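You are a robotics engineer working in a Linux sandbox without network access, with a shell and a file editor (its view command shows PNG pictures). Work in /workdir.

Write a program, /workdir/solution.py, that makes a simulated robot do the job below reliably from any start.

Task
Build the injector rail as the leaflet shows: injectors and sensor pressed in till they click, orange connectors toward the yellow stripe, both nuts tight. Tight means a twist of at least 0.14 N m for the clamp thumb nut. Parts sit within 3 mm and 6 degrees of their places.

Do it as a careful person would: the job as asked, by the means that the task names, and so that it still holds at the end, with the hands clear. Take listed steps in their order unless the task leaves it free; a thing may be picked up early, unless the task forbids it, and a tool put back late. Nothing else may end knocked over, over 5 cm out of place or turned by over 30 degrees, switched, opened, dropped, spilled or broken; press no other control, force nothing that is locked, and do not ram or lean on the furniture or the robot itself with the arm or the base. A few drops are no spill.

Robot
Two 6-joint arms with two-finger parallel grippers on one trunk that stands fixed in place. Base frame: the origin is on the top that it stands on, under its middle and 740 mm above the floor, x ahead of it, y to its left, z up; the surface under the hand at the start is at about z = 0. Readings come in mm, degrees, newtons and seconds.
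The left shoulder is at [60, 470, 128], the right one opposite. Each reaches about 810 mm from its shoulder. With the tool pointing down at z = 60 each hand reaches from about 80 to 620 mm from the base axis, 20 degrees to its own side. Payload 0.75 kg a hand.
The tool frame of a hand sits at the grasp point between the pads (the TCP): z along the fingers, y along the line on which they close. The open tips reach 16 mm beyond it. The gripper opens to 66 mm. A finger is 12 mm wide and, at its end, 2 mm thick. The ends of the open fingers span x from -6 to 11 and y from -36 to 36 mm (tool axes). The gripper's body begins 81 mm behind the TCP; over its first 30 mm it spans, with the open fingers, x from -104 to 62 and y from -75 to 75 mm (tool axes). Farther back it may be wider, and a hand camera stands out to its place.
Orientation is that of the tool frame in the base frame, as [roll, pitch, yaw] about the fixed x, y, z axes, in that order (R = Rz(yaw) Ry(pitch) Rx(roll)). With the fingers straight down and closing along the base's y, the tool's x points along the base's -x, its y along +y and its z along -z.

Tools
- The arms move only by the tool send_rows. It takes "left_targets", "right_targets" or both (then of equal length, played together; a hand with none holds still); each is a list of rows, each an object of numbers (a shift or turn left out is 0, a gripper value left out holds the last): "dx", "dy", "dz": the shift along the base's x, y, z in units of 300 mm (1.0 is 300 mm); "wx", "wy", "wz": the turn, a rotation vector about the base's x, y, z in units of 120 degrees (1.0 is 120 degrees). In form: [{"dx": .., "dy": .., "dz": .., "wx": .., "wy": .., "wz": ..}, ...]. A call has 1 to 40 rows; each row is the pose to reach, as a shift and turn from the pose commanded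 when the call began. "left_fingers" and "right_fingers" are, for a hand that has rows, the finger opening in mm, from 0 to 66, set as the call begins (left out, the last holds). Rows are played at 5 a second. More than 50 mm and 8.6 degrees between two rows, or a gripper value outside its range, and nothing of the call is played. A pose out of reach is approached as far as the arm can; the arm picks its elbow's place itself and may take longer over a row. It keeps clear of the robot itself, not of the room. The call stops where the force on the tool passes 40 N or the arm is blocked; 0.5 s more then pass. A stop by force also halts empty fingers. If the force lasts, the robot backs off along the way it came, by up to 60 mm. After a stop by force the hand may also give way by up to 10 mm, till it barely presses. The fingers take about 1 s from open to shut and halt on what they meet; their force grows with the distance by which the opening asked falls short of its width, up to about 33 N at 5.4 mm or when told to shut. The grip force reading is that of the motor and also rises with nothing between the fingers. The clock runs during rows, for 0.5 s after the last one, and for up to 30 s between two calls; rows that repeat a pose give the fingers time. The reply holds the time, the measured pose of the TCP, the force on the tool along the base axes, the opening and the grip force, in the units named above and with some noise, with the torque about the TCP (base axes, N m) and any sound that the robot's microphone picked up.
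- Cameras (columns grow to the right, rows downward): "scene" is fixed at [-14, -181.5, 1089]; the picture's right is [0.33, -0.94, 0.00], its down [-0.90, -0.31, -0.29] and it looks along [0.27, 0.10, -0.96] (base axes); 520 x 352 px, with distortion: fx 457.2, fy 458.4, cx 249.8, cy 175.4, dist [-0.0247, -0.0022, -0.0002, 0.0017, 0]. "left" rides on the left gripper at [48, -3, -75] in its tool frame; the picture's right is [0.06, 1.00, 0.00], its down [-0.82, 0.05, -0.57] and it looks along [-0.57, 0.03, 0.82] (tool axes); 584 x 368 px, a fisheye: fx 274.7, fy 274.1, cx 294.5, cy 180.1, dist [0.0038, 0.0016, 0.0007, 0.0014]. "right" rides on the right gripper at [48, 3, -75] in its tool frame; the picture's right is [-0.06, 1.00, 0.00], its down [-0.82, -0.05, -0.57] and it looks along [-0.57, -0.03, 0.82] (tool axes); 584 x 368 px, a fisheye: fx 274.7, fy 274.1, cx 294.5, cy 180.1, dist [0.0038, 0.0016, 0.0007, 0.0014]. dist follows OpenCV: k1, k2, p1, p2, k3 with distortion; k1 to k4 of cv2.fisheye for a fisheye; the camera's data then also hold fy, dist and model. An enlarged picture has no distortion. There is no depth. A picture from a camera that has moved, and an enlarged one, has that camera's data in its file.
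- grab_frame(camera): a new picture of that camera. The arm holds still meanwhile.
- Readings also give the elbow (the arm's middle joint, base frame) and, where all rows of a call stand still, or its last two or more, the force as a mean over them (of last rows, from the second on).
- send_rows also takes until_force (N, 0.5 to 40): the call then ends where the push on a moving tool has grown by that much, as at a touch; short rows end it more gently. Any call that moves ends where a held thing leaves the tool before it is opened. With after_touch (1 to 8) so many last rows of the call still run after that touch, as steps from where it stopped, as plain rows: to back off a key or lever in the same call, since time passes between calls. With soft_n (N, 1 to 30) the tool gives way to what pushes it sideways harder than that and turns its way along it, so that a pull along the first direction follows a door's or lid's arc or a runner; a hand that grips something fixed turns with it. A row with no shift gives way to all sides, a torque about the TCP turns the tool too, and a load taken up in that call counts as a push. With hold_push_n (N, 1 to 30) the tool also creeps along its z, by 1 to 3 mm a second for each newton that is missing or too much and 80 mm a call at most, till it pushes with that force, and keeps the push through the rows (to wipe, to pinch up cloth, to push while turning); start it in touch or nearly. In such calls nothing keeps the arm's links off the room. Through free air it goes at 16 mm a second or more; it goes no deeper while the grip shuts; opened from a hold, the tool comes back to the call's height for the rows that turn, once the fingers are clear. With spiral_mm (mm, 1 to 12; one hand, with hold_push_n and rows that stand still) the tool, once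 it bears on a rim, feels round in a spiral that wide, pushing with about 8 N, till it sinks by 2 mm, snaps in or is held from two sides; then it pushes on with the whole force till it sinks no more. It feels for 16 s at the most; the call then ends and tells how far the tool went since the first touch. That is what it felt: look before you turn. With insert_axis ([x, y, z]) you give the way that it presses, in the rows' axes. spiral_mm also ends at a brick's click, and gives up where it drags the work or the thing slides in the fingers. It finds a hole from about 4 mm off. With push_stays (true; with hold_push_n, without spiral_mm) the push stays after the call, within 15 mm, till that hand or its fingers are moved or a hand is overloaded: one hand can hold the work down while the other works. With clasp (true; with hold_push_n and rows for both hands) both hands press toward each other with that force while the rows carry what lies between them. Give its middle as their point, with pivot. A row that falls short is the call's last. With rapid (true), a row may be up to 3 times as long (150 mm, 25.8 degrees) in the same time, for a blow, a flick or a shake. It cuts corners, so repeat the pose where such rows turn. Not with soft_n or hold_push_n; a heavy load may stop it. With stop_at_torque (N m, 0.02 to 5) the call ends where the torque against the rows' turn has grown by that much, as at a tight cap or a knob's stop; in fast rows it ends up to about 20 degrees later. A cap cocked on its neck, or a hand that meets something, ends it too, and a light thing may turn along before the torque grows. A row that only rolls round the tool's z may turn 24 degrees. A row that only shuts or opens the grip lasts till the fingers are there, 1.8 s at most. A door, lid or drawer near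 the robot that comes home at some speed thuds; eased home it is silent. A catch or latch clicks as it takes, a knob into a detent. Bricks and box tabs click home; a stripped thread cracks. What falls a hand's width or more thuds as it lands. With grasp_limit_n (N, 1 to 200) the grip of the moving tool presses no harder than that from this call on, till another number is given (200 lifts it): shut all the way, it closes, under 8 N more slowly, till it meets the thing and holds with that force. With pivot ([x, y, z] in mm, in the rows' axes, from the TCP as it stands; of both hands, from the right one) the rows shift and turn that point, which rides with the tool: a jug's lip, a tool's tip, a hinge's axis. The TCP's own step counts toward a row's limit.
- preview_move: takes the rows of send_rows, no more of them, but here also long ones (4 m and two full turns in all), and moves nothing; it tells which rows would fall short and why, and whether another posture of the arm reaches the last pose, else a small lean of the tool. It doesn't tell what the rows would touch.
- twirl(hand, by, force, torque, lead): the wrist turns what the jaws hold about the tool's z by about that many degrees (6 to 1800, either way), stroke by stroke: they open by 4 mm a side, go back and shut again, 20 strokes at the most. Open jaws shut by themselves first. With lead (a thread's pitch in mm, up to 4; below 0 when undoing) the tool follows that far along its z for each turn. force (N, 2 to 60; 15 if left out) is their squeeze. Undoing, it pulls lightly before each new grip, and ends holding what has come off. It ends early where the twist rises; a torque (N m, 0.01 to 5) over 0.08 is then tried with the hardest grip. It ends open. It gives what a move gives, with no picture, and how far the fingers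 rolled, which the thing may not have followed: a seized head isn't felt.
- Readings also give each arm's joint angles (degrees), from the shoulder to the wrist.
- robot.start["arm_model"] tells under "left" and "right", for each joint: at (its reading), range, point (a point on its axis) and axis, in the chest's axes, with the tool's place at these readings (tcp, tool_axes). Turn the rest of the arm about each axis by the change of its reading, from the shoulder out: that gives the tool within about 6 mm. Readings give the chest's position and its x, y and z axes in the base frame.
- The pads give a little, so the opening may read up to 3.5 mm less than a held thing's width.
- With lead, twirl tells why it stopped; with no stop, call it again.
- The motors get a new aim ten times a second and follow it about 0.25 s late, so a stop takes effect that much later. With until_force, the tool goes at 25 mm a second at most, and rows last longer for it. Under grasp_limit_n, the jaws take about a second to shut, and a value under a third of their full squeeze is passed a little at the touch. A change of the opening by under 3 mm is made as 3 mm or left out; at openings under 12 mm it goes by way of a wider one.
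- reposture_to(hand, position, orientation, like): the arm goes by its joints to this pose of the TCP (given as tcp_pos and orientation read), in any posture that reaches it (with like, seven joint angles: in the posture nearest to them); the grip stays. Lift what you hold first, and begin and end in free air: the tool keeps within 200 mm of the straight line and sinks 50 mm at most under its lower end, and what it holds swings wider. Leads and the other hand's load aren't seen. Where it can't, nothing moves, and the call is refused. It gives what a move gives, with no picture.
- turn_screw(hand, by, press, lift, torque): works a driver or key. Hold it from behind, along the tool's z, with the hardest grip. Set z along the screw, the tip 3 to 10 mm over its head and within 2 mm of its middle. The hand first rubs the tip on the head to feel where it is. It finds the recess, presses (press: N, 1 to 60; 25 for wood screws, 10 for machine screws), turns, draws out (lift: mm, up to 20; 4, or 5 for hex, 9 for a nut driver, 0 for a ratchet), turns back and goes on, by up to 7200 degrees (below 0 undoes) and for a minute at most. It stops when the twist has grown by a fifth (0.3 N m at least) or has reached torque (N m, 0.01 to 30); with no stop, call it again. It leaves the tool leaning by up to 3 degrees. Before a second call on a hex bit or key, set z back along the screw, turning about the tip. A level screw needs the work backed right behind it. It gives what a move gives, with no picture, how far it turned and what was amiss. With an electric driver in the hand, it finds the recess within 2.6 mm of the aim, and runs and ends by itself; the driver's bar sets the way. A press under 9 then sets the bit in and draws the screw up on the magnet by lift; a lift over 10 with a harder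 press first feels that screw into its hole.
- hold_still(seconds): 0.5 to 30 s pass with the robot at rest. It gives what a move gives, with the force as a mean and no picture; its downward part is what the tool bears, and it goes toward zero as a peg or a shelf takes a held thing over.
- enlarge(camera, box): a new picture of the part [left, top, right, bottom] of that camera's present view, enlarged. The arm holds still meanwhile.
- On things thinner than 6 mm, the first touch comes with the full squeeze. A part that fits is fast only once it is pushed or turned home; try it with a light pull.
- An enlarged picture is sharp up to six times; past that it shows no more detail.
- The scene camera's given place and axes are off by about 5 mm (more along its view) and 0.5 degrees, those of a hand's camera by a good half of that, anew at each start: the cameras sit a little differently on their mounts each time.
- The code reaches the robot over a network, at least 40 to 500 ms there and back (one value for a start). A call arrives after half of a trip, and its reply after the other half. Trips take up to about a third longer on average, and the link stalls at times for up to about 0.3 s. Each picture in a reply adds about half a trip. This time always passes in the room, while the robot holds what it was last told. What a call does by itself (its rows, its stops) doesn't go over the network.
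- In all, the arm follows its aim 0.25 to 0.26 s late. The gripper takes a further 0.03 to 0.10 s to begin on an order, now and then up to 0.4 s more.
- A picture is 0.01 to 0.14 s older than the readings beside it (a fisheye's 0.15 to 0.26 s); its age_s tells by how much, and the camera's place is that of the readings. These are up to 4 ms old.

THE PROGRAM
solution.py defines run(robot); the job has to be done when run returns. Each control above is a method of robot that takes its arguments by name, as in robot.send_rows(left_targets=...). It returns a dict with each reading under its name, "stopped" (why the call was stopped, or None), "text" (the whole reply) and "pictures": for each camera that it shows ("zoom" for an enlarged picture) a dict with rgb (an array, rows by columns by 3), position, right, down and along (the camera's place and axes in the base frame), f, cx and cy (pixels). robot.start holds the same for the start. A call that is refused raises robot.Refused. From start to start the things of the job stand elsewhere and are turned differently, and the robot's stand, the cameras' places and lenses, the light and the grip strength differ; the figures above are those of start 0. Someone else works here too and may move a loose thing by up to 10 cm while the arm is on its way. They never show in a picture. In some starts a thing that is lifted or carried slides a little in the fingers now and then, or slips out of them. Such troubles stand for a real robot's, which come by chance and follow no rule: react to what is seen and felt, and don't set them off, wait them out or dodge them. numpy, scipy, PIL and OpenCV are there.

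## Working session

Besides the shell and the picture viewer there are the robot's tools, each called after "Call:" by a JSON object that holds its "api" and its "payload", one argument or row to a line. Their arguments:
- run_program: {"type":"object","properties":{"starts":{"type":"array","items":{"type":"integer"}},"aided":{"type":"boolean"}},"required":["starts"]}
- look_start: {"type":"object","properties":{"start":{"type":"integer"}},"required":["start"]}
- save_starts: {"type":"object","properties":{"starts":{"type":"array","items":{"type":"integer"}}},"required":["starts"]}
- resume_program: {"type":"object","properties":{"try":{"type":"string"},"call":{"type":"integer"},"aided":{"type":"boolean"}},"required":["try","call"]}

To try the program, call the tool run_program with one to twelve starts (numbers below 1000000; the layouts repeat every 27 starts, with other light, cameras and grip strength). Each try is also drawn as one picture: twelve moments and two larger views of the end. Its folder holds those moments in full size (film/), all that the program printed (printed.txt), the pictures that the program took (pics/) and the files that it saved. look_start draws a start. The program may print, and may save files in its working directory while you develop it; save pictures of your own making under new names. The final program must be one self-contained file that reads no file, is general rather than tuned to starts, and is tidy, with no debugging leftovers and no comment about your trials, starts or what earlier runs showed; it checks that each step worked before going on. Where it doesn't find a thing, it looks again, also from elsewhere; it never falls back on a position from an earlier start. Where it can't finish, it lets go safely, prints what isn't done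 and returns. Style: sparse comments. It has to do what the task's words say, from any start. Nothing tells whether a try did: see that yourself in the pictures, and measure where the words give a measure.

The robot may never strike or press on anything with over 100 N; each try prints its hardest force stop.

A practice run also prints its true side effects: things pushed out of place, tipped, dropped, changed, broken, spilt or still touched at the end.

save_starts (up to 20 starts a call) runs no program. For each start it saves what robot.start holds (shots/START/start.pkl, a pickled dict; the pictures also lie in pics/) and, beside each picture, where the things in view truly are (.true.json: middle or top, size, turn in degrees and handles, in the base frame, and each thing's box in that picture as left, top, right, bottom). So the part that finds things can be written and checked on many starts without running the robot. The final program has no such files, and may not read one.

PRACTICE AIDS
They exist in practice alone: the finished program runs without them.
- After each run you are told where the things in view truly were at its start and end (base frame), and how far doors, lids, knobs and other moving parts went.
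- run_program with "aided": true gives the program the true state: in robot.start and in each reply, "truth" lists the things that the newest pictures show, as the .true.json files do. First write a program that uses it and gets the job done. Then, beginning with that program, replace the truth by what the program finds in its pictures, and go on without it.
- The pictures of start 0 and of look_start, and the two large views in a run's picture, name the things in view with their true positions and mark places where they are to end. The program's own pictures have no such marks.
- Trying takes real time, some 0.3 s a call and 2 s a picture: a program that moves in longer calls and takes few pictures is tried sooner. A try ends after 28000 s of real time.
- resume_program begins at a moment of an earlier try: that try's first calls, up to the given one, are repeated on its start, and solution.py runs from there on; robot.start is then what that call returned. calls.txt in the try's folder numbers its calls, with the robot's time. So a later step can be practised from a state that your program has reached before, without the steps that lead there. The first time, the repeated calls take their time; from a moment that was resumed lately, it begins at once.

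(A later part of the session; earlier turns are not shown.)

```bash
cd /workdir; wc -l src/*.py; cat src/a_geom.py src/b_vision.py
```

```text
  142 src/a_geom.py
  139 src/b_vision.py
  238 src/c_arm.py
   75 src/d_room.py
  139 src/e_detect.py
   54 src/e_zcalib.py
   97 src/f_move.py
  145 src/g_plan.py
  284 src/h_find.py
  534 src/i_job.py
 1847 total
"""Builds the injector rail: seals, injectors, sensor, clamp bar and thumb nuts."""
import itertools
from contextlib import suppress
from functools import cached_property, partial

import cv2
import numpy as np
from numpy.linalg import inv, norm
from scipy.spatial import ConvexHull

# ---------------------------------------------------------------- geometry (mm, degrees)

X, Y, Z = np.eye(3)


def turn(vector):
    return cv2.Rodrigues(np.radians(np.asarray(vector, float)))[0]


def angles(R):
    return np.degrees(cv2.Rodrigues(np.ascontiguousarray(R[:3, :3]))[0].ravel())


def pose(R=None, p=None):
    T = np.eye(4)
    if R is not None:
        T[:3, :3] = R
    if p is not None:
        T[:3, 3] = p
    return T


def shift(x, y, z):
    return pose(None, (x, y, z))


def spin(vector):
    return pose(turn(vector))


def apply(T, points):
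    return np.asarray(points) @ T[:3, :3].T + T[:3, 3]


def unit(v):
    return v / (norm(v) + 1e-12)


def wrap(a):
    return (a + 180) % 360 - 180


def heading(v):
    return np.degrees(np.arctan2(v[1], v[0]))


def between(a, b):
    return np.degrees(np.arccos(np.clip(unit(a) @ unit(b), -1, 1)))


def swing(a, b):
    """The least turn that takes direction a to direction b."""
    return turn(unit(np.cross(a, b)) * between(a, b))


def nudge(T, x, centre=(0, 0, 0)):
    """T shifted by x[:3] and turned by x[3:] about its own point centre."""
    R, c = turn(x[3:]), apply(T, centre)
    return pose(R, c - R @ c + x[:3]) @ T


def difference(A, B, centre=(0, 0, 0)):
    return np.r_[apply(A, centre) - apply(B, centre), angles(A[:3, :3] @ B[:3, :3].T)]


def spread_along(R, sigmas):
    """The covariance of a pose whose shifts and turns along the axes R have these spreads."""
    A = np.kron(np.eye(2), R[:3, :3]) * sigmas
    return A @ A.T


def downward(yaw=0, pitch=0, roll=0):
    return turn(Z * yaw) @ np.diag([-1., 1, -1]) @ turn(Y * pitch) @ turn(X * roll)


def ring(r, z, x=0, y=0, n=40):
    a = np.arange(n) * 2 * np.pi / n
    return np.c_[x + r * np.cos(a), y + r * np.sin(a), np.full(n, z)]


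class Solid:
    """A convex piece, or the rim of a hole; with a colour, its outline is looked for in pictures."""

    def __init__(self, points, colour=None):
        self.points, self.colour = np.array(points, float), colour
        self.planes = None if colour in ('lit', 'lit green') else np.unique(ConvexHull(self.points).equations.round(5), axis=0)


def hole(r, z, colour, x=0):
    return Solid(ring(r, z, x), colour)


def lathe(profile, colour=None, x=0):
    return Solid(np.vstack([ring(r, z, x) for r, z in profile]), colour)


def rod(r, z0, z1, colour=None, x=0):
    return lathe([(r, z0), (r, z1)], colour, x)


def box(xs, ys, zs, colour=None):
    return Solid(list(itertools.product(xs, ys, zs)), colour)


# ---------------------------------------------------------------- the parts, each in its own frame

PORTS, STUDS, SENSOR_PORT = (-60, -20, 20, 60), (-94, 94), 128
RAIL_TOP, SHOULDER, STUD_TOP = 34, 75, 90
PLACES = {'seal': PORTS, 'injector': PORTS, 'sensor': [SENSOR_PORT], 'bar': [0], 'nut': STUDS}  # in the leaflet's order
SHAPES = {
    'rail': [box((-108, 146), (-16.85, 16.85), (4, RAIL_TOP), 'red'), box((-80, 80), (-36, -24), (3.9, 4.1), 'yellow'),
             box((-125, 163), (-40, 40), (0, 3.8)), box((-138, -108), (-9, 9), (10, 28)), hole(5, RAIL_TOP, 'lit', SENSOR_PORT)]
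            + [hole(9.2, RAIL_TOP, 'lit', x) for x in PORTS]
            + [rod(r, z0, z1, None, x) for x in STUDS for r, z0, z1 in ((6.3, RAIL_TOP, SHOULDER), (3, SHOULDER, STUD_TOP))],
    'seal': [lathe([(8.2, 0), (9, .8), (9, 10.2), (8.2, 11)], 'green'), hole(5.35, 10.1, 'lit green')],
    'injector': [rod(5, 0, 26), lathe([(9.5, 25.8), (11.05, 27.4), (11.05, 30)], 'black'), rod(11, 30, 36.8),
                 lathe([(11.05, 36.8), (11.05, 58.9), (9.5, 60.5)], 'black'), lathe([(4.5, 60.5), (4.5, 77.3), (3.8, 78)], 'brass'),
                 box((-6.5, 6.5), (10, 25.1), (41.3, 54.2), 'orange')],
    'sensor': [lathe([(3.9, 0), (4.9, 1), (4.9, 14.2)], 'brass'), lathe([(9.8, 14.2), (10.35, 14.8), (10.35, 18.4), (9.8, 19)], 'brass'),
               lathe([(8.4, 19), (10.35, 21), (10.35, 35.9), (8.1, 38.2)], 'blue'), lathe([(5.9, 38.2), (5.9, 45.5), (5.4, 46)], 'black')],
    'bar': [box((-106, 106), (-11, 11), (0, 8), 'steel')] + [hole(5.4, 8, 'lit', x) for x in PORTS] + [hole(3.5, 8, 'lit', x) for x in STUDS],
    'nut': [lathe([(10.5, 4.7), (11, 5.2), (11, 15.5), (10.5, 16)], 'brass'), rod(8, 0, 4.7, 'brass'), hole(3.3, 16, 'lit'), hole(3.3, 0, 'lit')],
}


def fingers(opening, tips_only=False):
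    blade = [(16, (-1.65, 8.3), (0, 1.85)), (-20, (-16.4, 16.9), (4.6, 13.8))] + [(-48, (-28, 27), (6, 29))] * (not tips_only)
    slide = [(-52, (-28, 10), (8, 70)), (-80, (-28, 27), (8, 70))]
    return [Solid([(x, s * (opening / 2 + y), z) for z, xs, ys in levels for x in xs for y in ys], 'black')
            for levels in [blade] + [slide] * (not tips_only) for s in (-1, 1)]


# ---------------------------------------------------------------- pictures


class Picture:
    def __init__(self, data):
        self.data, self.rgb, self.f = data, data['rgb'], data['f']
        self.given = pose(np.array([data['right'], data['down'], data['along']]).T, data['position'])
        self.pose = self.given
        self.maps = {}

    def project(self, points):
        """Pixels of points in the camera's frame."""
        c, d = np.atleast_2d(points), self.data
        r = np.hypot(c[:, 0], c[:, 1]) + 1e-9
        if d.get('model') == 'fisheye':
            t = np.arctan2(r, c[:, 2])
            gain = t * np.polyval(np.r_[d['dist'][::-1], 1], t * t) / r
        else:
            gain = 1 / np.maximum(c[:, 2], 1e-3)
            if 'dist' in d:
                gain = gain * np.polyval([d['dist'][1], d['dist'][0], 1], np.minimum(r * gain, 1) ** 2)
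        return c[:, :2] * gain[:, None] * [self.f, d.get('fy', self.f)] + [d['cx'], d['cy']]

    def feature(self, colour):
        """A map that is higher on that colour than on what surrounds it."""
        if colour not in self.maps:
            image = cv2.GaussianBlur(self.rgb.astype('f4'), (0, 0), .8) + 12
            R, G, B = (image / 100).transpose(2, 0, 1)
            r, g, b = np.log(image).transpose(2, 0, 1)
            self.maps[colour] = {'red': R - G, 'lit': r, 'lit green': g, 'green': 1.5 * (g - r).clip(-.05), 'orange': 1.5 * (R - G), 'blue': b - r,
                                 'brass': 2 * (G - B), 'yellow': G - B, 'black': -(r + g + b) / 3, 'steel': 3 * (b - r),
                                 'wood': 3 * (r - b)}[colour]
        return self.maps[colour]

    def edges(self, pixels, normals, colours, blur):
        """How sharply each colour falls off outward at pixels (points x trials x 2), from -1 to 1."""
        out = np.zeros(pixels.shape[:2], 'f4')
        for colour in set(colours):
            key, rows = (colour, round(blur, 1)), colours == colour
            if key not in self.maps:
                soft = cv2.GaussianBlur(self.feature(colour), (0, 0), blur)
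                self.maps[key] = np.dstack([cv2.Sobel(soft, -1, 1, 0), cv2.Sobel(soft, -1, 0, 1)]) * np.float32(-.31 * np.hypot(blur, 1.2))
            slope = cv2.remap(self.maps[key], pixels[rows].astype('f4'), None, cv2.INTER_LINEAR)
            out[rows] = (slope * normals[rows, None]).sum(2)
        return out / (np.abs(out) + .15)


def hidden(points, eye, solids, margin):
    out = np.zeros(len(points), bool)
    for s in solids:
        if s.planes is not None:
            a = points @ s.planes[:, :3].T + s.planes[:, 3] - margin
            b = (eye - points) @ s.planes[:, :3].T
            t = -a / np.where(np.abs(b) < 1e-9, 1e-9, b)
            out |= np.where(b < 0, t, 0).max(1).clip(0) < np.where(b >= 0, t, 1).min(1)
    return out


def outline(shape, T, picture, screens=()):
    """The visible outline of a shape at T in the camera's frame: points, pixels, outward normals, colours."""
    P, D, C = [np.zeros((0, 3))], [np.zeros((0, 3))], []
    for s in shape:
        c = apply(T, s.points)
        if s.colour is None or c[:, 2].max() < 20:
            continue
        hull = cv2.convexHull((1000 * c[:, :2] / c[:, 2:].clip(5)).astype('f4'), returnPoints=False)[:, 0]
        a, b = s.points[hull], s.points[np.roll(hull, -1)]
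        length = norm(b - a, axis=1)
        end = np.cumsum(length)
        n = int(np.clip(end[-1] * picture.f / norm(c, axis=1).min() / 6, 16, 300))
        at = (np.arange(n) + .5) * end[-1] / n
        k = np.searchsorted(end, at)
        along = (b - a)[k] / length[k, None]
        P.append(b[k] - along * (end[k] - at)[:, None])
        D.append(-along if s.planes is None else along)
        C += [s.colour] * n
    P, D, C = np.vstack(P), np.vstack(D), np.array(C, str)
    c = apply(T, P)
    u = picture.project(c)
    t = picture.project(apply(T, P + .05 * D)) - u
    N = np.c_[t[:, 1], -t[:, 0]] / (norm(t, axis=1)[:, None] + 1e-12)
    keep = (c[:, 2] > 10) & (u > 4).all(1) & (u < np.array(picture.rgb.shape[1::-1]) - 5).all(1)
    eye, rim = inv(T)[:3, 3], np.char.startswith(C, 'lit') * np.sign(P[:, 2] - 1)
    keep[keep] = ~hidden((P + Z * rim[:, None])[keep], eye, shape, -.15)
    brass = keep & (C == 'brass')
    keep[brass] = ~hidden(P[brass], 2 * P[brass] - eye, [s for s in shape if s.colour == 'brass'], -.15)
    for solids, S in screens:
        keep[keep] = ~hidden(apply(inv(S), c[keep]), inv(S)[:3, 3], solids, .4)
    return P[keep], u[keep], N[keep], C[keep]


class Fit:
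    """Fits a shape's outline to a picture, from a guess with the given spread (mm, degrees; base axes).

    T is the pose in the base frame, count the outline's points in view, score the share of them found within slack,
    info how well the picture fixes the pose, and spread the doubt that is left.
    """

    def __init__(self, shape, guess, picture, screens=(), reach=6., spread=(5, 5, 5, 3, 3, 3), centre=None, slack=.25):
        self.T, self.score, self.count, self.centre = guess, 0., 0, np.zeros(3)
        eye = inv(picture.pose)
        screens = [(solids, eye @ S) for solids, S in screens]
        P, u, N, C = outline(shape, eye @ guess, picture, screens)
        if len(P) < 12:
            return
        self.centre = centre = P.mean(0) if centre is None else np.asarray(centre, float)
        scale = picture.f / norm(apply(eye @ guess, centre))
        prior = np.diag(1 / np.array(spread, float) ** 2) if np.ndim(spread) == 1 else inv(spread)
        T = guess
        if reach * scale > 5:
            step = max(1.2, reach * scale / 25)
            g = np.arange(-reach * scale, reach * scale + .1, step)
            grid = np.stack(np.meshgrid(g, g), -1).reshape(-1, 2)
            score = picture.edges(u[:, None] + grid, N, C, max(step, .5 * scale)).clip(0).mean(0)
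            best = grid[(score * (1 - .15 * (grid ** 2).sum(1) / (reach * scale) ** 2)).argmax()]
            c = apply(guess, centre)
            J = (picture.project(apply(eye, c + np.eye(3))) - picture.project(apply(eye, c))).T
            T = shift(*np.linalg.solve(100 * J.T @ J + prior[:3, :3], 100 * J.T @ best)) @ guess
        for span in np.maximum(np.array([2.5, 2, 1.3, .8, .5, .4]).clip(0, reach) * scale, [4, 4, 3, 3, 2.5, 2]):
            P, u, N, C = outline(shape, eye @ T, picture, screens)
            if len(P) < 12:
                return
            t = np.linspace(-span, span, 41)
            S = picture.edges(u[:, None] + t[:, None] * N[:, None], N, C, max(.7, span / 8))
            S[:, 1:-1] *= (S[:, 1:-1] >= S[:, :-2]) & (S[:, 1:-1] > S[:, 2:])
            S = S[:, 1:-1] * (1 - .4 * (t[1:-1] / span) ** 2)
            d, sure = t[1:-1][S.argmax(1)], (2 * S.max(1) - .3).clip(0, 1)
            J = np.stack([((picture.project(apply(eye @ nudge(T, .01 * e, centre), P)) - u) * N).sum(1) * 100 for e in np.eye(6)], 1)
            pull, x = prior @ difference(T, guess, centre), np.zeros(6)
            for tolerance in span / np.array([1, 2, 3, 4]):
                H = J.T * sure / (1 + ((d - J @ x) / tolerance) ** 2) ** 2 / max(2, span / 2) ** 2
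                x = np.linalg.solve(H @ J + prior, H @ d - pull)
            T = nudge(T, x, centre)
        found = (sure > .2) & (np.abs(d - J @ x) < max(1.2, slack * scale, picture.f / 650))
        self.shares = {colour: found[C == colour].mean() for colour in set(C)}
        self.score = np.average(list(self.shares.values()), weights=[(C == colour).sum() ** .5 for colour in self.shares])
        self.T, self.count, self.info, self.spread = T, len(P), H @ J, inv(H @ J + prior)
```

```bash
cd /workdir; cat src/c_arm.py src/d_room.py
```

```text
# ---------------------------------------------------------------- the arms

UPPER_ARM, FOREARM, HAND, CRANK = 305.94, 300., 199.8, 11.31
LOWEST, HIGHEST = np.array([-165, -95, 30, -165, 12, -170]), np.array([165, 66, 172, 165, 123, 170])
# A soft joint's command less its angle, as it turns down and up: by friction alone, and per 100 mm of lever under gravity.
LAG = np.array([[-.16, -.35, -.63, -.14, -.24, -.18], [.14, .38, .05, .14, .16, .1]])
SAG = np.array([[0, -.52, 0, -.46, -.18, 0], [0, -.15, 0, -.46, -.26, 0]])
STIFFNESS = np.array([2.9, 4.2, 7.2, 1.5, 4.5, .7])  # N m per degree
SHOULDER_JOINT, ROLL_JOINT = np.eye(6)[[1, 5]]


class Trouble(Exception):
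    """A step did not work out."""


class Stopped(Trouble):
    """The robot broke a move off."""


class Missing(Trouble):
    """A thing is not to be seen where it was."""


def skeleton(q):
    """Elbow, wrist and tool pose, from the shoulder."""
    R = turn(Z * q[0])
    elbow = (R @ turn(Y * (q[1] + CRANK)))[:, 2] * UPPER_ARM
    R = R @ turn(Y * (q[1] + q[2]))
    wrist = elbow + R[:, 2] * FOREARM
    R = R @ turn(Z * q[3]) @ turn(Y * q[4]) @ turn(Z * q[5])
    return elbow, wrist, pose(R, wrist + R[:, 2] * HAND)


def joints(T):
    """The joint angles for one tool pose, or for a stack of them."""
    x, y, z = np.moveaxis(T[..., :3, 3] - T[..., :3, 2] * HAND, -1, 0)
    waist = np.arctan2(y, x)
    bend = np.arccos(np.clip((x * x + y * y + z * z - UPPER_ARM ** 2 - FOREARM ** 2) / (2 * UPPER_ARM * FOREARM), -1, 1))
    lean = np.arctan2(np.hypot(x, y), z) - np.arctan2(FOREARM * np.sin(bend), UPPER_ARM + FOREARM * np.cos(bend))
    a, b, c = np.moveaxis(T[..., :3, :3], (-2, -1), (0, 1))
    a, b = np.cos(waist) * a + np.sin(waist) * b, np.cos(waist) * b - np.sin(waist) * a
    a, c = np.cos(lean + bend) * a - np.sin(lean + bend) * c, np.sin(lean + bend) * a + np.cos(lean + bend) * c
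    q = np.stack([waist, lean, bend, np.arctan2(b[2], a[2]), np.arccos(np.clip(c[2], -1, 1)), np.arctan2(c[1], -c[0])], -1)
    return np.degrees(q) + (0, -CRANK, CRANK, 0, 0, 0)


def levers(q):
    elbow, wrist, T = skeleton(q)
    forearm, side = unit(wrist - elbow), turn(Z * q[0])[:, 1]
    hand = np.cross(Z, T[:3, 2])
    return np.array([0, np.cross(Z, .2 * elbow + .8 * wrist + 50 * T[:3, 2]) @ side / 100, 0, hand @ forearm, hand @ unit(np.cross(forearm, T[:3, 2])), 0])


class Arm:
    """Poses are true ones: the readings, put right by error (joint offsets, base shift, camera mount)."""

    def __init__(self, robot, side):
        self.robot, self.side, self.sign = robot, side, 1 if side == 'left' else -1
        self.base, self.wall = shift(60, 470 * self.sign, 128), np.inf
        self.error = np.zeros(15)
        self.lens = Picture(robot.start['pictures'][side])
        self.note(robot.start)
        self.bracket = inv(self.tool) @ self.lens.given
        self.lag, self.heard = LAG.copy(), ''
        self.held, self.hold, self.taken_at, self.parked = None, None, None, False
        self.recall()

    def note(self, reply):
        r, p, y = reply[self.side + '_orientation']
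        self.q = joints(inv(self.base) @ pose(turn(Z * y) @ turn(Y * p) @ turn(X * r), reply[self.side + '_tcp_pos']))
        self.carrier = None
        self.opening, self.squeeze, self.force, self.torque = (
            np.array(reply[self.side + key]) for key in ('_opening', '_finger_force', '_force', '_ft_torque'))
        self.reply = reply #dev

    def recall(self):
        """Works out the commanded posture from the motors' effort, after the robot has changed it."""
        self.aim, self.doubt = self.pushing(self.q, -self.force, -self.torque), 1.

    def tool_at(self, q, error=None):
        e = self.error if error is None else error
        return shift(*e[6:9]) @ self.base @ skeleton(q + e[:6])[2]

    def mount(self, error=None):
        e = self.error if error is None else error
        return self.bracket @ pose(turn(e[12:]), e[9:12])

    @property
    def tool(self):
        return self.tool_at(self.q)

    def solve(self, T):
        return wrap(joints(shift(*-self.error[6:9] - self.base[:3, 3]) @ T) - self.error[:6])

    def elbow_room(self, q):
        """The gap between the elbow and the wall on the left."""
        return self.wall - 25 - self.base[1, 3] - UPPER_ARM * np.sin(np.radians(q[..., 1] + CRANK)) * np.sin(np.radians(q[..., 0]))

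    def reaches(self, T, spare=0):
        q = self.solve(T)
        return bool((q > LOWEST + spare).all() and (q < HIGHEST - spare).all() and self.elbow_room(q) > 22 + 5 * spare)

    def play(self, path, opening=None, **options):
        """Commands joint postures as rows; false if they ended at the torque asked for."""
        for first in range(0, len(path), 40):
            start, rows = skeleton(self.aim)[2], []
            for q in path[first:first + 40]:
                d = difference(skeleton(q)[2], start) / np.repeat((300, 120), 3)
                rows.append(dict(zip(('dx', 'dy', 'dz', 'wx', 'wy', 'wz'), d.tolist())))
            if opening is not None:
                options[self.side + '_fingers'] = float(opening)
            reply = self.robot.send_rows(**{self.side + '_targets': rows}, **options)
            self.note(reply)
            self.aim, why = q, reply['stopped']
            self.heard += reply['text'].partition('heard:')[2].partition('\n')[0]
            if why:
                log('  STOP', why, self.force, self.reply[self.side + '_ft_torque']) #dev
                self.note(self.robot.send_rows(**{self.side + '_targets': [{}] * 2}))
                self.recall()
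                if 'stop_at_torque' not in options:
                    raise Stopped('the %s arm was stopped: %s' % (self.side, why))
                return False
            if 'out of reach' in reply['text']:
                log('  SHORT', difference(self.tool, self.tool_at(q)), self.q) #dev
                self.recall()
                if norm(difference(self.tool, self.tool_at(q))[:3]) > 15:
                    raise Stopped('the %s arm fell short' % self.side)
        return True

    def steps(self, a, b, pace=40.):
        """Postures from a to b, evenly by the joints, none more than pace mm from the last."""
        n = 1
        while True:
            path = [a + (b - a) * k / n for k in range(n + 1)]
            poses = [skeleton(q)[2] for q in path]
            moves = np.array([difference(B, A) for A, B in zip(poses, poses[1:])])
            over = max(norm(moves[:, :3], axis=1).max() / pace, norm(moves[:, 3:], axis=1).max() / 7.5)
            if over <= 1:
                return path[1:]
            n = int(n * over) + 1

    def lead(self, q, way):
        """The command that brings the joints to q, each turning its way (-1, 1) or resting within its friction (0)."""
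        low, high = self.lag + SAG * levers(q)
        return q + (low + high) / 2 + way * (high - low) / 2

    def jacobian(self, q, point=(0, 0, 0)):
        return np.array([difference(self.tool_at(q + .01 * e), self.tool_at(q), point) * 100 for e in np.eye(6)]).T

    def pushing(self, q, force, torque=(0, 0, 0), point=(0, 0, 0)):
        """The command with which the tool's point, blocked at q, presses with this force."""
        return self.lead(q, 0) + np.r_[np.degrees(force) / 1000, torque] @ self.jacobian(q, point) / STIFFNESS

    def drive(self, goals, pace=40., learn=.12, relax=True):
        """Goes through these postures and comes to rest in the last; from its miss it learns the joints' lag."""
        path, last, aim, way = [], self.q, self.aim, np.zeros(6)
        for q in goals:
            if q is not last:
                way = np.sign(q - last) * (np.abs(q - last) > .02)
            ahead = self.lead(q, way)
            path += self.steps(aim, ahead, pace)
            last, aim = q, ahead
        self.play(path + [aim, aim] + [self.lead(last, 0)] * relax)
        miss = (last - self.q).clip(-.7, .7) * np.abs(way)
        self.lag = (self.lag + learn * miss * np.array([way < 0, way > 0])).clip(LAG - .9, LAG + .9)
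        if learn:
            self.aim, self.doubt = self.aim - .5 * self.doubt * miss, .6 * self.doubt

    def line(self, T, pace=12., **options):
        start = self.tool
        d = difference(T, start)
        n = int(max(norm(d[:3]) / pace, norm(d[3:]) / 6)) + 1
        self.drive([self.solve(nudge(start, d * k / n)) for k in range(1, n + 1)], **options)

    def settle(self, T, point=(0, 0, 0), across=.6, along=1.2, tilt=1., tries=12):
        """Brings the tool's point to its place in T, with as few joints as will do; along is the slack on the shoulder's arc."""
        if tries and norm(difference(T, self.tool, point)[:3]) > 4:
            self.line(T, 6)
        arc = self.jacobian(self.q, point)[:, 1]
        weight = (np.eye(6) - np.outer(arc / arc[2] * (1, 1, 0, 1, 1, 1), np.eye(6)[2])) / np.c_[[across, across, along, tilt, tilt, tilt]]
        for left in range(tries, -1, -1):
            d = weight @ difference(T, self.tool, point)
            good = max(norm(d[:2]), abs(d[2]), norm(d[3:])) < 1
            if good or not left:
                return good
            J = weight @ self.jacobian(self.q, point)
            choices = []
            for moving in itertools.product((0, 1), repeat=6):
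                change = np.linalg.lstsq(J * moving, d, rcond=None)[0] * moving
                choices.append((norm(d - J @ change) ** 2 + .006 * ((J * moving) ** 2).sum(), change))
            change = min(choices[1:], key=lambda c: c[0])[1]
            self.drive([self.q + change], learn=.4)

    def dipped(self, q, depth, point=(0, 0, 0)):
        """The posture that is lower by the shoulder alone: the other joints stay stuck, so the tool keeps its line."""
        return q - SHOULDER_JOINT * depth / self.jacobian(q, point)[2, 1]

    def dip(self, depth, point=(0, 0, 0), **options):
        self.drive([self.dipped(self.q, depth, point)], pace=2.5, learn=0, **options)

    def push(self, force, point=(0, 0, 0)):
        aim = self.pushing(self.q, -Z * force, point=point)
        self.play(self.steps(self.aim, aim, 4) + [aim] * 2)

    def roll(self, angle, pace=22., **options):
        """Turns the last joint alone, to that angle."""
        aim = self.aim + ROLL_JOINT * (angle - self.q[5])
        return self.play(list(np.linspace(self.aim, aim, int(abs(angle - self.q[5]) / pace) + 2)[1:]) + [aim] * 2, **options)

    def grip(self, opening, force=200, rows=2):
        self.play([self.aim] * rows, opening, grasp_limit_n=force)

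    @property
    def gripping(self):
        return self.opening > 4 and self.squeeze > 1

    def look(self, point=None, size=150):
        """A picture from the hand: the whole view, or size mm round a point."""
        if point is None:
            picture = Picture(self.robot.grab_frame(camera=self.side)['pictures'][self.side])
        else:
            c = apply(inv(self.tool @ self.mount()), point)
            height, width = self.lens.rgb.shape[:2]
            half = np.clip(self.lens.f * np.arctan2(size / 2, norm(c)), 45, height / 2 - 1)
            u = self.lens.project(c)[0].clip(half, (width - half - 1, height - half - 1))
            picture = Picture(self.robot.enlarge(camera=self.side, box=np.r_[u - half, u + half].tolist())['pictures']['zoom'])
        if self.carrier is None:
            self.carrier = inv(picture.given) @ self.base @ skeleton(self.q)[2]
        self.q = picture.q = joints(inv(self.base) @ picture.given @ self.carrier)
        picture.pose = self.tool @ self.mount()
        return picture

    def view(self, point, distance, R, above=0):
        """The tool pose with axes R whose camera sees a point from that far, so many degrees above the picture's middle."""
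        camera = pose(R) @ self.mount() @ spin(X * above)
        return pose(R, point - camera[:3, 2] * distance - camera[:3, 3])


# ---------------------------------------------------------------- what stands in the way

SHAPES['long block'] = [box((-100, 100), (-35, 35), (0, 32), 'wood')]
SHAPES['square block'] = [box((-30, 30), (-30, 30), (0, 20), 'wood')]
SHAPES['leaflet'] = [Solid([(x, y, z) for x in (-215, 215) for y, z in ((-6, 0), (134, 275), (197, 0))])]
SHAPES['pole'] = [rod(48, 0, 50), Solid(np.vstack([ring(32, 40), ring(60, 700, -150)]))]
SHAPES['foot'] = [rod(108, 0, 22), rod(62, 0, 170)]
SHAPES['wall'] = [box((0, 100), (-1000, 1000), (0, 900))]


def lattice(xs, ys, zs, gap):
    axes = [np.linspace(a, b, int(abs(b - a) / gap) + 2) for a, b in (xs, ys, zs)]
    P = np.array(list(itertools.product(*axes)))
    return P[((P == P.min(0)) | (P == P.max(0))).any(1)]


def cloud(shape, gap=5):
    """Points on the edges and faces of a shape."""
    out = []
    for s in shape:
        if s.planes is not None and len(s.points) == 8:
            out.append(lattice(*zip(s.points.min(0), s.points.max(0)), gap))
        elif s.planes is not None:
            low, high = s.points[:40:4], s.points[-40::4]
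            out += [s.points[::4]] + [low + (high - low) * t for t in np.linspace(0, 1, int((high - low)[0, 2] / gap) + 2)]
    return np.vstack(out)


PALM = (-30, 30), (-76, 76), (-112, -74)
HAND_BODY = np.vstack([lattice(*PALM, 12), lattice((30, 63), (-10, 10), (-95, -66), 10),
                       lattice((-105, -40), (-23, 23), (-140, -80), 14), lattice((-35, 35), (-35, 35), (-230, -112), 20)])
FINGER = np.array([(np.interp(-z, (-16, 20, 48, 74), np.array((-1.7, -16.4, -28, -22)) * (1 - a) + np.array((8.3, 16.9, 27, 22)) * a),
                    np.interp(-z, (-16, 20, 48, 74), np.array((0, 4, 6, 6)) * (1 - b) + np.array((2, 14, 24, 25)) * b), z)
                   for z in np.arange(16, -75, -4.5) for a in np.linspace(0, 1, 3 if z > 0 else 7) for b in (0, 1)])


def hand_points(opening):
    one = FINGER + Y * opening / 2
    return np.vstack([one, one * (1, -1, 1), HAND_BODY])


class Thing:
    def __init__(self, kind, T):
        self.kind, self.T, self.shape = kind, T, SHAPES[kind]
        self.seat = None  # its pose on the rail, once it has been stood there
        self.clicked = False
        corners = np.vstack([s.points for s in self.shape])
        self.centre = (corners.min(0) + corners.max(0)) / 2
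        self.radius = norm(corners - self.centre, axis=1).max()

    @cached_property
    def cloud(self):
        return cloud(self.shape)

    @property
    def middle(self):
        return apply(self.T, self.centre)

    def bottom(self, T):
        return apply(T, self.cloud)[:, 2].min()

    def distance(self, points, limit=30.):
        points = points[norm(points - self.middle, axis=1) < self.radius + limit]
        if len(points):
            points = apply(inv(self.T), points)
            for s in self.shape:
                if s.planes is not None:
                    limit = min(limit, (points @ s.planes[:, :3].T + s.planes[:, 3]).max(1).min())
        return limit


def clearance(points, things, limit=30.):
    return min([limit] + [t.distance(points, limit) for t in things])
```

```bash
cd /workdir; cat src/e_detect.py src/e_zcalib.py src/f_move.py
```

```text
# ---------------------------------------------------------------- spotting things by their colours

# Redness and yellowness, against the table's, at a colour's paler and deeper end; tolerance; least brightness.
TINTS = {'red': ((.45, -.08), (1.2, -.1), .16, -1.5), 'orange': ((.33, .35), (.6, .85), .12, -1.2), 'yellow': ((.07, .55), (.1, 1.2), .12, -.8),
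         'brass': ((.08, .29), (.2, .7), .07, -1), 'wood': ((.1, .14), (.13, .2), .05, -.7), 'green': ((-.28, .12), (-.9, .45), .15, -1.5),
         'blue': ((-.25, -.4), (-.55, -.9), .15, -1.2), 'steel': ((-.06, -.12), (-.1, -.24), .05, -.6), 'white': ((-.03, -.09), (-.06, -.14), .05, -.1)}


def patch(xs, ys, z):
    return np.array(list(itertools.product(xs, ys, [z])), float)


def border(x0, x1, y0, y1, z, out):
    """Points round a rectangle, that far outside it: as many at its ends as along its sides."""
    xs, ys = np.linspace(x0, x1, 7)[1:-1], np.linspace(y0, y1, 7)[1:-1]
    return np.vstack([patch(xs, (y0 - out, y1 + out), z), patch((x0 - out, x1 + out), ys, z)])


def lying(radius, roll=0):
    return shift(0, 0, radius) @ spin(Y * 90) @ spin(Z * roll)


FACE = spin(X * 63.2)
# For each kind: where it shows which colour, or does not; the first colour is the one to go by.
LOOKS = {
    'leaflet': [('white', apply(FACE, border(-210, 210, 0, 297, 0, -9))), ('not white', apply(FACE, border(-210, 210, 0, 297, 0, 14))),
                ('not white', patch(range(-200, 201, 50), [-8], 0)), ('white', apply(FACE, patch(range(-200, 201, 50), [8], 0)))],
    'rail': [('red', border(-108, 146, -17, 17, 32, -4)), ('not red', border(-108, 146, -17, 17, 20, 12)), ('yellow', patch(range(-72, 73, 18), [-32], 4))],
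    'long block': [('wood', border(-100, 100, -35, 35, 30, -4)), ('not wood', border(-100, 100, -35, 35, 24, 7))],
    'square block': [('wood', border(-30, 30, -30, 30, 18, -4)), ('not wood', border(-30, 30, -30, 30, 14, 7))],
    'bar': [('steel', border(-106, 106, -11, 11, 8, -3)), ('not steel', border(-106, 106, -11, 11, 6, 5)), ('not steel', patch(PORTS, [0], 8))],
    'injector': [('orange', patch((-3, 3), (16, 21), 48)), ('black', np.vstack([ring(8, z, n=6) for z in (44, 56)])),
                 ('brass', np.vstack([ring(1.5, z, n=2) for z in (67, 74)])), ('not black', ring(18, 50, n=6))],
    'sensor': [('blue', np.vstack([ring(5, z, n=4) for z in (25, 33)])), ('brass', np.vstack([ring(2, 5, n=3), ring(4, 14, n=3)])), ('black', ring(2, 43, n=3))],
    'nut': [('brass', ring(7.5, 13, n=8)), ('not brass', ring(17, 10, n=10)), ('not black', ring(17, 10, n=10))],
    'seal': [('green', ring(6.5, 7, n=8)), ('not green', ring(15, 5, n=8))],
}
RESTS = {'injector': [lying(11, -10), lying(11, 190), shift(0, 0, 3)], 'sensor': [lying(10.4)], 'seal': [np.eye(4)], 'nut': [np.eye(4)]}
TUMBLED = {'seal': [lying(9)], 'nut': [lying(11), shift(0, 0, 16) @ spin(X * 180)]}
TABLE = np.stack(np.meshgrid(np.arange(-60., 720, 4), np.arange(-680., 681, 4), [0.], indexing='ij'), -1)[:, :, 0]


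class View:
    """A wide picture as maps of colours; fingers, arms and the leaflet are left out."""

    def __init__(self, picture, leaflets=()):
        self.picture, self.eye = picture, inv(picture.pose)
        r, g, b = np.log(cv2.GaussianBlur(picture.rgb.astype('f4'), (0, 0), .6) + 8).transpose(2, 0, 1)
        tone = np.dstack([r - g, g - b, (r + g + b) / 3])
        self.clear = np.pad(np.ones(np.array(r.shape) - 2, 'f4'), 1)
        for leaflet in leaflets:
            corners = leaflet.shape[0].points
            edges = np.vstack([np.linspace(p, q, 9) for p, q in itertools.combinations(corners, 2)])
            c = apply(self.eye @ leaflet.T, edges)
            if (c[:, 2] > 0).any():
                outer = cv2.convexHull(picture.project(c[c[:, 2] > 0]).astype('i4'))
                cv2.fillConvexPoly(self.clear, outer, 0)
        at, weight = self.pixels(TABLE[25:120:2, 40:-40:2].reshape(-1, 3))
        table = tone[at][weight > 0] if (weight > 0).sum() > 30 else tone.reshape(-1, 3)
        tone -= np.median(table[table[:, 2] > np.percentile(table[:, 2], 85) - .5], 0)
        self.maps = {'black': (-(tone[..., 2] + .5) / .3).clip(0, 1)}
        for colour, (pale, deep, tolerance, darkest) in TINTS.items():
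            d, span = tone[..., :2] - pale, np.subtract(deep, pale)
            d -= (d @ span / (span @ span)).clip(0, 1)[..., None] * span
            self.maps[colour] = np.exp(-(d ** 2).sum(2) / tolerance ** 2) * ((tone[..., 2] - darkest) / .2).clip(0, 1)
        for colour in ('steel', 'white'):
            self.maps[colour][picture.rgb.min(2) > 238] = 1
        self.maps.update({'not ' + colour: 1 - m for colour, m in self.maps.items()})
        bulk = cv2.morphologyEx((self.maps['black'] > .3).astype('u1'), cv2.MORPH_OPEN, np.ones((25, 25)))
        for _ in range(12):
            bulk = cv2.dilate(bulk, np.ones((5, 5))) & (self.maps['black'] > .1)
        self.clear *= 1 - cv2.dilate(bulk, np.ones((3, 3)))

    def pixels(self, points):
        """Where points show, and how well: near and steep is best."""
        c = apply(self.eye, points)
        u = (self.picture.project(c) + .5).clip(0, np.array(self.clear.shape[::-1]) - 1).astype(int)
        at = u[:, 1], u[:, 0]
        return at, self.clear[at] * (c[:, 2] > 10) * (400 * self.picture.pose[2, 3] / (c * c).sum(1)) ** 6


def shown(views, colour, points):
    """The share of those points (along the last axis but one) in sight that show a colour."""
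    total, weight = 0, 1e-12
    for view in views:
        at, w = view.pixels(points.reshape(-1, 3))
        total, weight = total + w * view.maps[colour][at], weight + w
    share, seen = (total / weight).reshape(points.shape[:-1]), (weight > 1e-9).reshape(points.shape[:-1])
    return share.mean(-1) / (.8 * seen.mean(-1) + .2)


def ground(points, things):
    """The height of the flat tops under these points."""
    top = np.zeros(points.shape[:-1])
    for thing in things:
        p = apply(inv(thing.T), points)
        for s in thing.shape:
            low, high = s.points.min(0), s.points.max(0)
            if len(s.points) == 8 and high[0] - low[0] > 50:
                top = np.maximum(top, ((p > low) & (p < high))[..., :2].all(-1) * (high[2] + thing.T[2, 3]))
    return top


def spot(kind, views, supports=(), near=None):
    """Where the views show things of a kind, on the table or on the supports: (score, pose), best first."""
    chance, found = np.random.default_rng(0), []
    level = ground(TABLE, supports)
    for rest in RESTS.get(kind, [np.eye(4)]):
        key = apply(rest, LOOKS[kind][0][1].mean(0))
        rest = shift(-key[0], -key[1], 0) @ rest
        probes = [(colour, apply(rest, points)) for colour, points in LOOKS[kind]]
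        radius = max(norm(points[:, :2], axis=1).max() for _, points in probes)
        size = np.ptp(probes[0][1][:, :2], axis=0).prod() / 16
        mask = (shown(views, probes[0][0], (TABLE + Z * (level + key[2])[..., None])[:, :, None]) > .35).astype('u1')
        count, labels = cv2.connectedComponents(cv2.dilate(mask, np.ones((3, 3))))

        def judge(H):
            c, s = np.cos(H[:, 3:]), np.sin(H[:, 3:])
            shares = [shown(views, colour, H[:, None, :3] + np.dstack([c * p[:, 0] - s * p[:, 1], s * p[:, 0] + c * p[:, 1], 0 * c + p[:, 2]]))
                      for colour, p in probes]
            return np.sqrt(shares[0] * np.prod(np.array(shares[1:]) + .03, 0) ** (1 / (len(shares) - 1)))

        for label in range(1, count):
            if mask[labels == label].sum() < max(2, size / 5):
                continue
            cells = np.c_[TABLE[labels == label][:, :2], level[labels == label]]
            n = int(radius * 30)
            H = np.c_[cells[chance.integers(len(cells), size=n)], chance.uniform(0, 2 * np.pi, n)]
            if near is not None:
                H = np.r_[apply(near, key * (1, 1, 0)), np.radians(heading(near[:3, 0]))] + chance.normal(0, (12, 12, 0, .03), (500, 4))
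            for sigma in np.array([6, 4, 2.5, 1.5, 1]) * max(.5, radius / 70):
                H = np.repeat(H[np.argsort(-judge(H))[:12]], 20, 0)
                H[np.arange(240) % 20 > 0] += chance.normal(0, sigma * np.array([1, 1, 0, 1 / radius]), (228, 4))
            scores = judge(H)
            x, y, z, yaw = H[scores.argmax()]
            found.append((scores.max(), shift(x, y, z) @ spin(Z * np.degrees(yaw)) @ rest))
    return sorted(found, key=lambda f: -f[0])


# ---------------------------------------------------------------- calibration


class Calibration:
    """A Kalman filter over both arms' errors and the rail's place (x, y, z, turn)."""

    def __init__(self, arms, rail):
        self.arms, self.rail = arms, rail
        spread = [1.2, .6, .6, 3, 2.5, 3, 2, 2, 1.5, 2.5, 2.5, 3.5, .3, .3, .3]
        self.x, self.P = np.zeros(34), np.diag(np.r_[spread, spread, 1, 1, 1, 1]) ** 2
        self.place_rail(rail.T)

    def place_rail(self, T, spread=(12, 12, .3, 2)):
        self.x[30:] = T[0, 3], T[1, 3], 0, heading(T[:3, 0])
        self.P[30:], self.P[:, 30:] = 0, 0
        self.P[30:, 30:] = np.diag(spread) ** 2
        self.publish()

    def publish(self):
        self.arms[0].error, self.arms[1].error = self.x[:15], self.x[15:30]
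        self.rail.T = pose(turn(Z * self.x[33]), self.x[30:33])

    def linearised(self, arm, picture, T, centre, own_fingers=False):
        """How far T, as seen in the picture, is from what the state foretells, and how that changes with the state."""
        seen, first = inv(picture.pose) @ T, 15 * self.arms.index(arm)

        def miss(x):
            tool = arm.tool_at(picture.q, x[first:first + 15])
            foretold = tool if own_fingers else pose(turn(Z * x[33]), x[30:33])
            return difference(tool @ arm.mount(x[first:first + 15]) @ seen, foretold, centre)

        now = miss(self.x)
        return now, np.array([(miss(self.x + .01 * e) - now) * 100 for e in np.eye(34)]).T

    def update(self, arm, picture, fit, own_fingers=False):
        miss, J = self.linearised(arm, picture, fit.T, fit.centre, own_fingers)
        noise = 4 * inv(fit.info + 1e-4 * np.eye(6)) + np.diag([.25, .25, .3, .12, .12, .12]) ** 2
        S = J @ self.P @ J.T + noise
        if miss @ inv(S) @ miss > 60:
            return False
        K = self.P @ J.T @ inv(S)
        self.x, self.P = self.x - K @ miss, self.P - K @ J @ self.P
        self.publish()
        return True

    def follow(self, arm, picture, fit, play=1.):
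        """Learns from a sight of the rail, which may have slid a little, or else have been moved."""
        self.P[30:, 30:] += np.diag([.7, .7, 0, .3]) ** 2 * play
        if not self.update(arm, picture, fit):
            log('  RAIL MOVED') #dev
            self.place_rail(fit.T)
            self.update(arm, picture, fit)


# ---------------------------------------------------------------- moving about


class Mover:
    """Keeps the arms clear of the things."""

    def __init__(self, robot):
        self.robot = robot
        self.arms = [Arm(robot, 'left'), Arm(robot, 'right')]
        self.things = [Thing('pole', np.eye(4))] + [Thing('foot', shift(60, y, 0)) for y in (470, -470)]
        self.things += [Thing('wall', shift(780, 0, 0)), Thing('wall', spin(Z * 90))]
        self.place_wall()

    def place_wall(self):
        """The bench stands in a corner; the wall on the left is taken to be just past the arm's foot, or past the outermost thing."""
        y = self.arms[0].wall = max([590] + [thing.middle[1] + 190 for thing in self.of(*PLACES)])
        self.of('wall')[1].T[1, 3] = y

    def of(self, *kinds):
        return [t for t in self.things if t.kind in kinds]

    def others(self, *but):
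        return [t for t in self.things if t not in but]

    def room(self, arm, q, floor=30., enough=25.):
        """The least gap between the arm, with what it holds, and the things or a floor."""
        elbow, wrist, _ = skeleton(q + arm.error[:6])
        tool = arm.tool_at(q)
        points = hand_points(arm.opening)
        if arm.held:
            points = np.vstack([points, apply(arm.hold, arm.held.cloud)])
        points = apply(tool, points)
        things = self.others(arm.held)
        gap = min(clearance(points, things, enough), points[:, 2].min() - floor + enough, arm.elbow_room(q))
        forearm = apply(arm.base, np.linspace(elbow, wrist, 12))
        return min(gap, clearance(forearm, [t for t in things if t.kind != 'foot'], enough + 40) - 40)

    def raised(self, arm, q, height):
        """Postures that lift the tool to a height, giving way where the arm is too short or too near the wall."""
        out, T = [q], arm.tool_at(q)
        while T[2, 3] < height - 1:
            T = shift(0, 0, min(15, height - T[2, 3])) @ T
            for _ in range(12):
                if arm.reaches(T):
                    break
                inward = unit((arm.base[:3, 3] - T[:3, 3]) * (1, 1, 0))
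                if arm.solve(T)[2] < LOWEST[2]:
                    T = shift(*3 * inward) @ T
                elif arm.elbow_room(arm.solve(T)) <= 22:
                    T = shift(*-3 * inward) @ T
                else:
                    T = nudge(T, np.r_[0, 0, 0, np.cross(Z, inward) * (1.5 if arm.solve(T)[4] > HIGHEST[4] else -1.5)])
            if not arm.reaches(T) or np.abs(arm.solve(T) - out[-1]).max() > 25:
                break
            out.append(arm.solve(T))
        return out

    def free(self, arm, a, b, gap):
        return all(self.room(arm, q) >= gap for q in [a] + arm.steps(a, b, 20)[::-1])

    def route(self, arm, goal):
        """The legs of a way to a posture: up, across and down."""
        low = min(arm.tool[2, 3], arm.tool_at(goal)[2, 3])
        chance = np.random.default_rng(0)
        for gap, detours in ((24, 0), (14, 0), (14, 25), (5, 25)):
            for height in low + np.array([0, 25, 50, 85, 130, 190]):
                up, down = self.raised(arm, arm.q, height), self.raised(arm, goal, height)[::-1]
                if min(self.room(arm, up[-1]), self.room(arm, down[0])) < gap:
                    continue
                if min(self.room(arm, q, 0) - min(3, self.room(arm, ends, 0) - 1) for leg, ends in ((up, arm.q), (down, goal)) for q in leg) < 0:
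                    continue
                if self.free(arm, up[-1], down[0], gap):
                    return up[1:], down[:1], down[1:]
                for _ in range(detours):
                    via = ((up[-1] + down[0]) / 2 + chance.normal(0, (15, 25, 25, 15, 20, 50)) - (0, 20, 0, 0, 0, 0)).clip(LOWEST, HIGHEST)
                    if self.free(arm, via, up[-1], gap) and self.free(arm, via, down[0], gap):
                        return up[1:], [via, down[0]], down[1:]
        raise Trouble('no clear way for the %s arm' % arm.side)

    def go(self, arm, T):
        if not arm.reaches(T, -1):
            raise Trouble('out of reach')
        for other in self.arms:
            if other is not arm and not other.parked:
                self.park(other)
        self.follow(arm, arm.solve(T))
        arm.parked = False

    def park(self, arm):
        self.follow(arm, arm.solve(pose(downward(), (270, 470 * arm.sign, 260))))
        arm.parked = True

    def follow(self, arm, goal):
        goals = [q for leg in self.route(arm, goal) for q in leg + leg[-1:]]
        arm.drive(goals)
```

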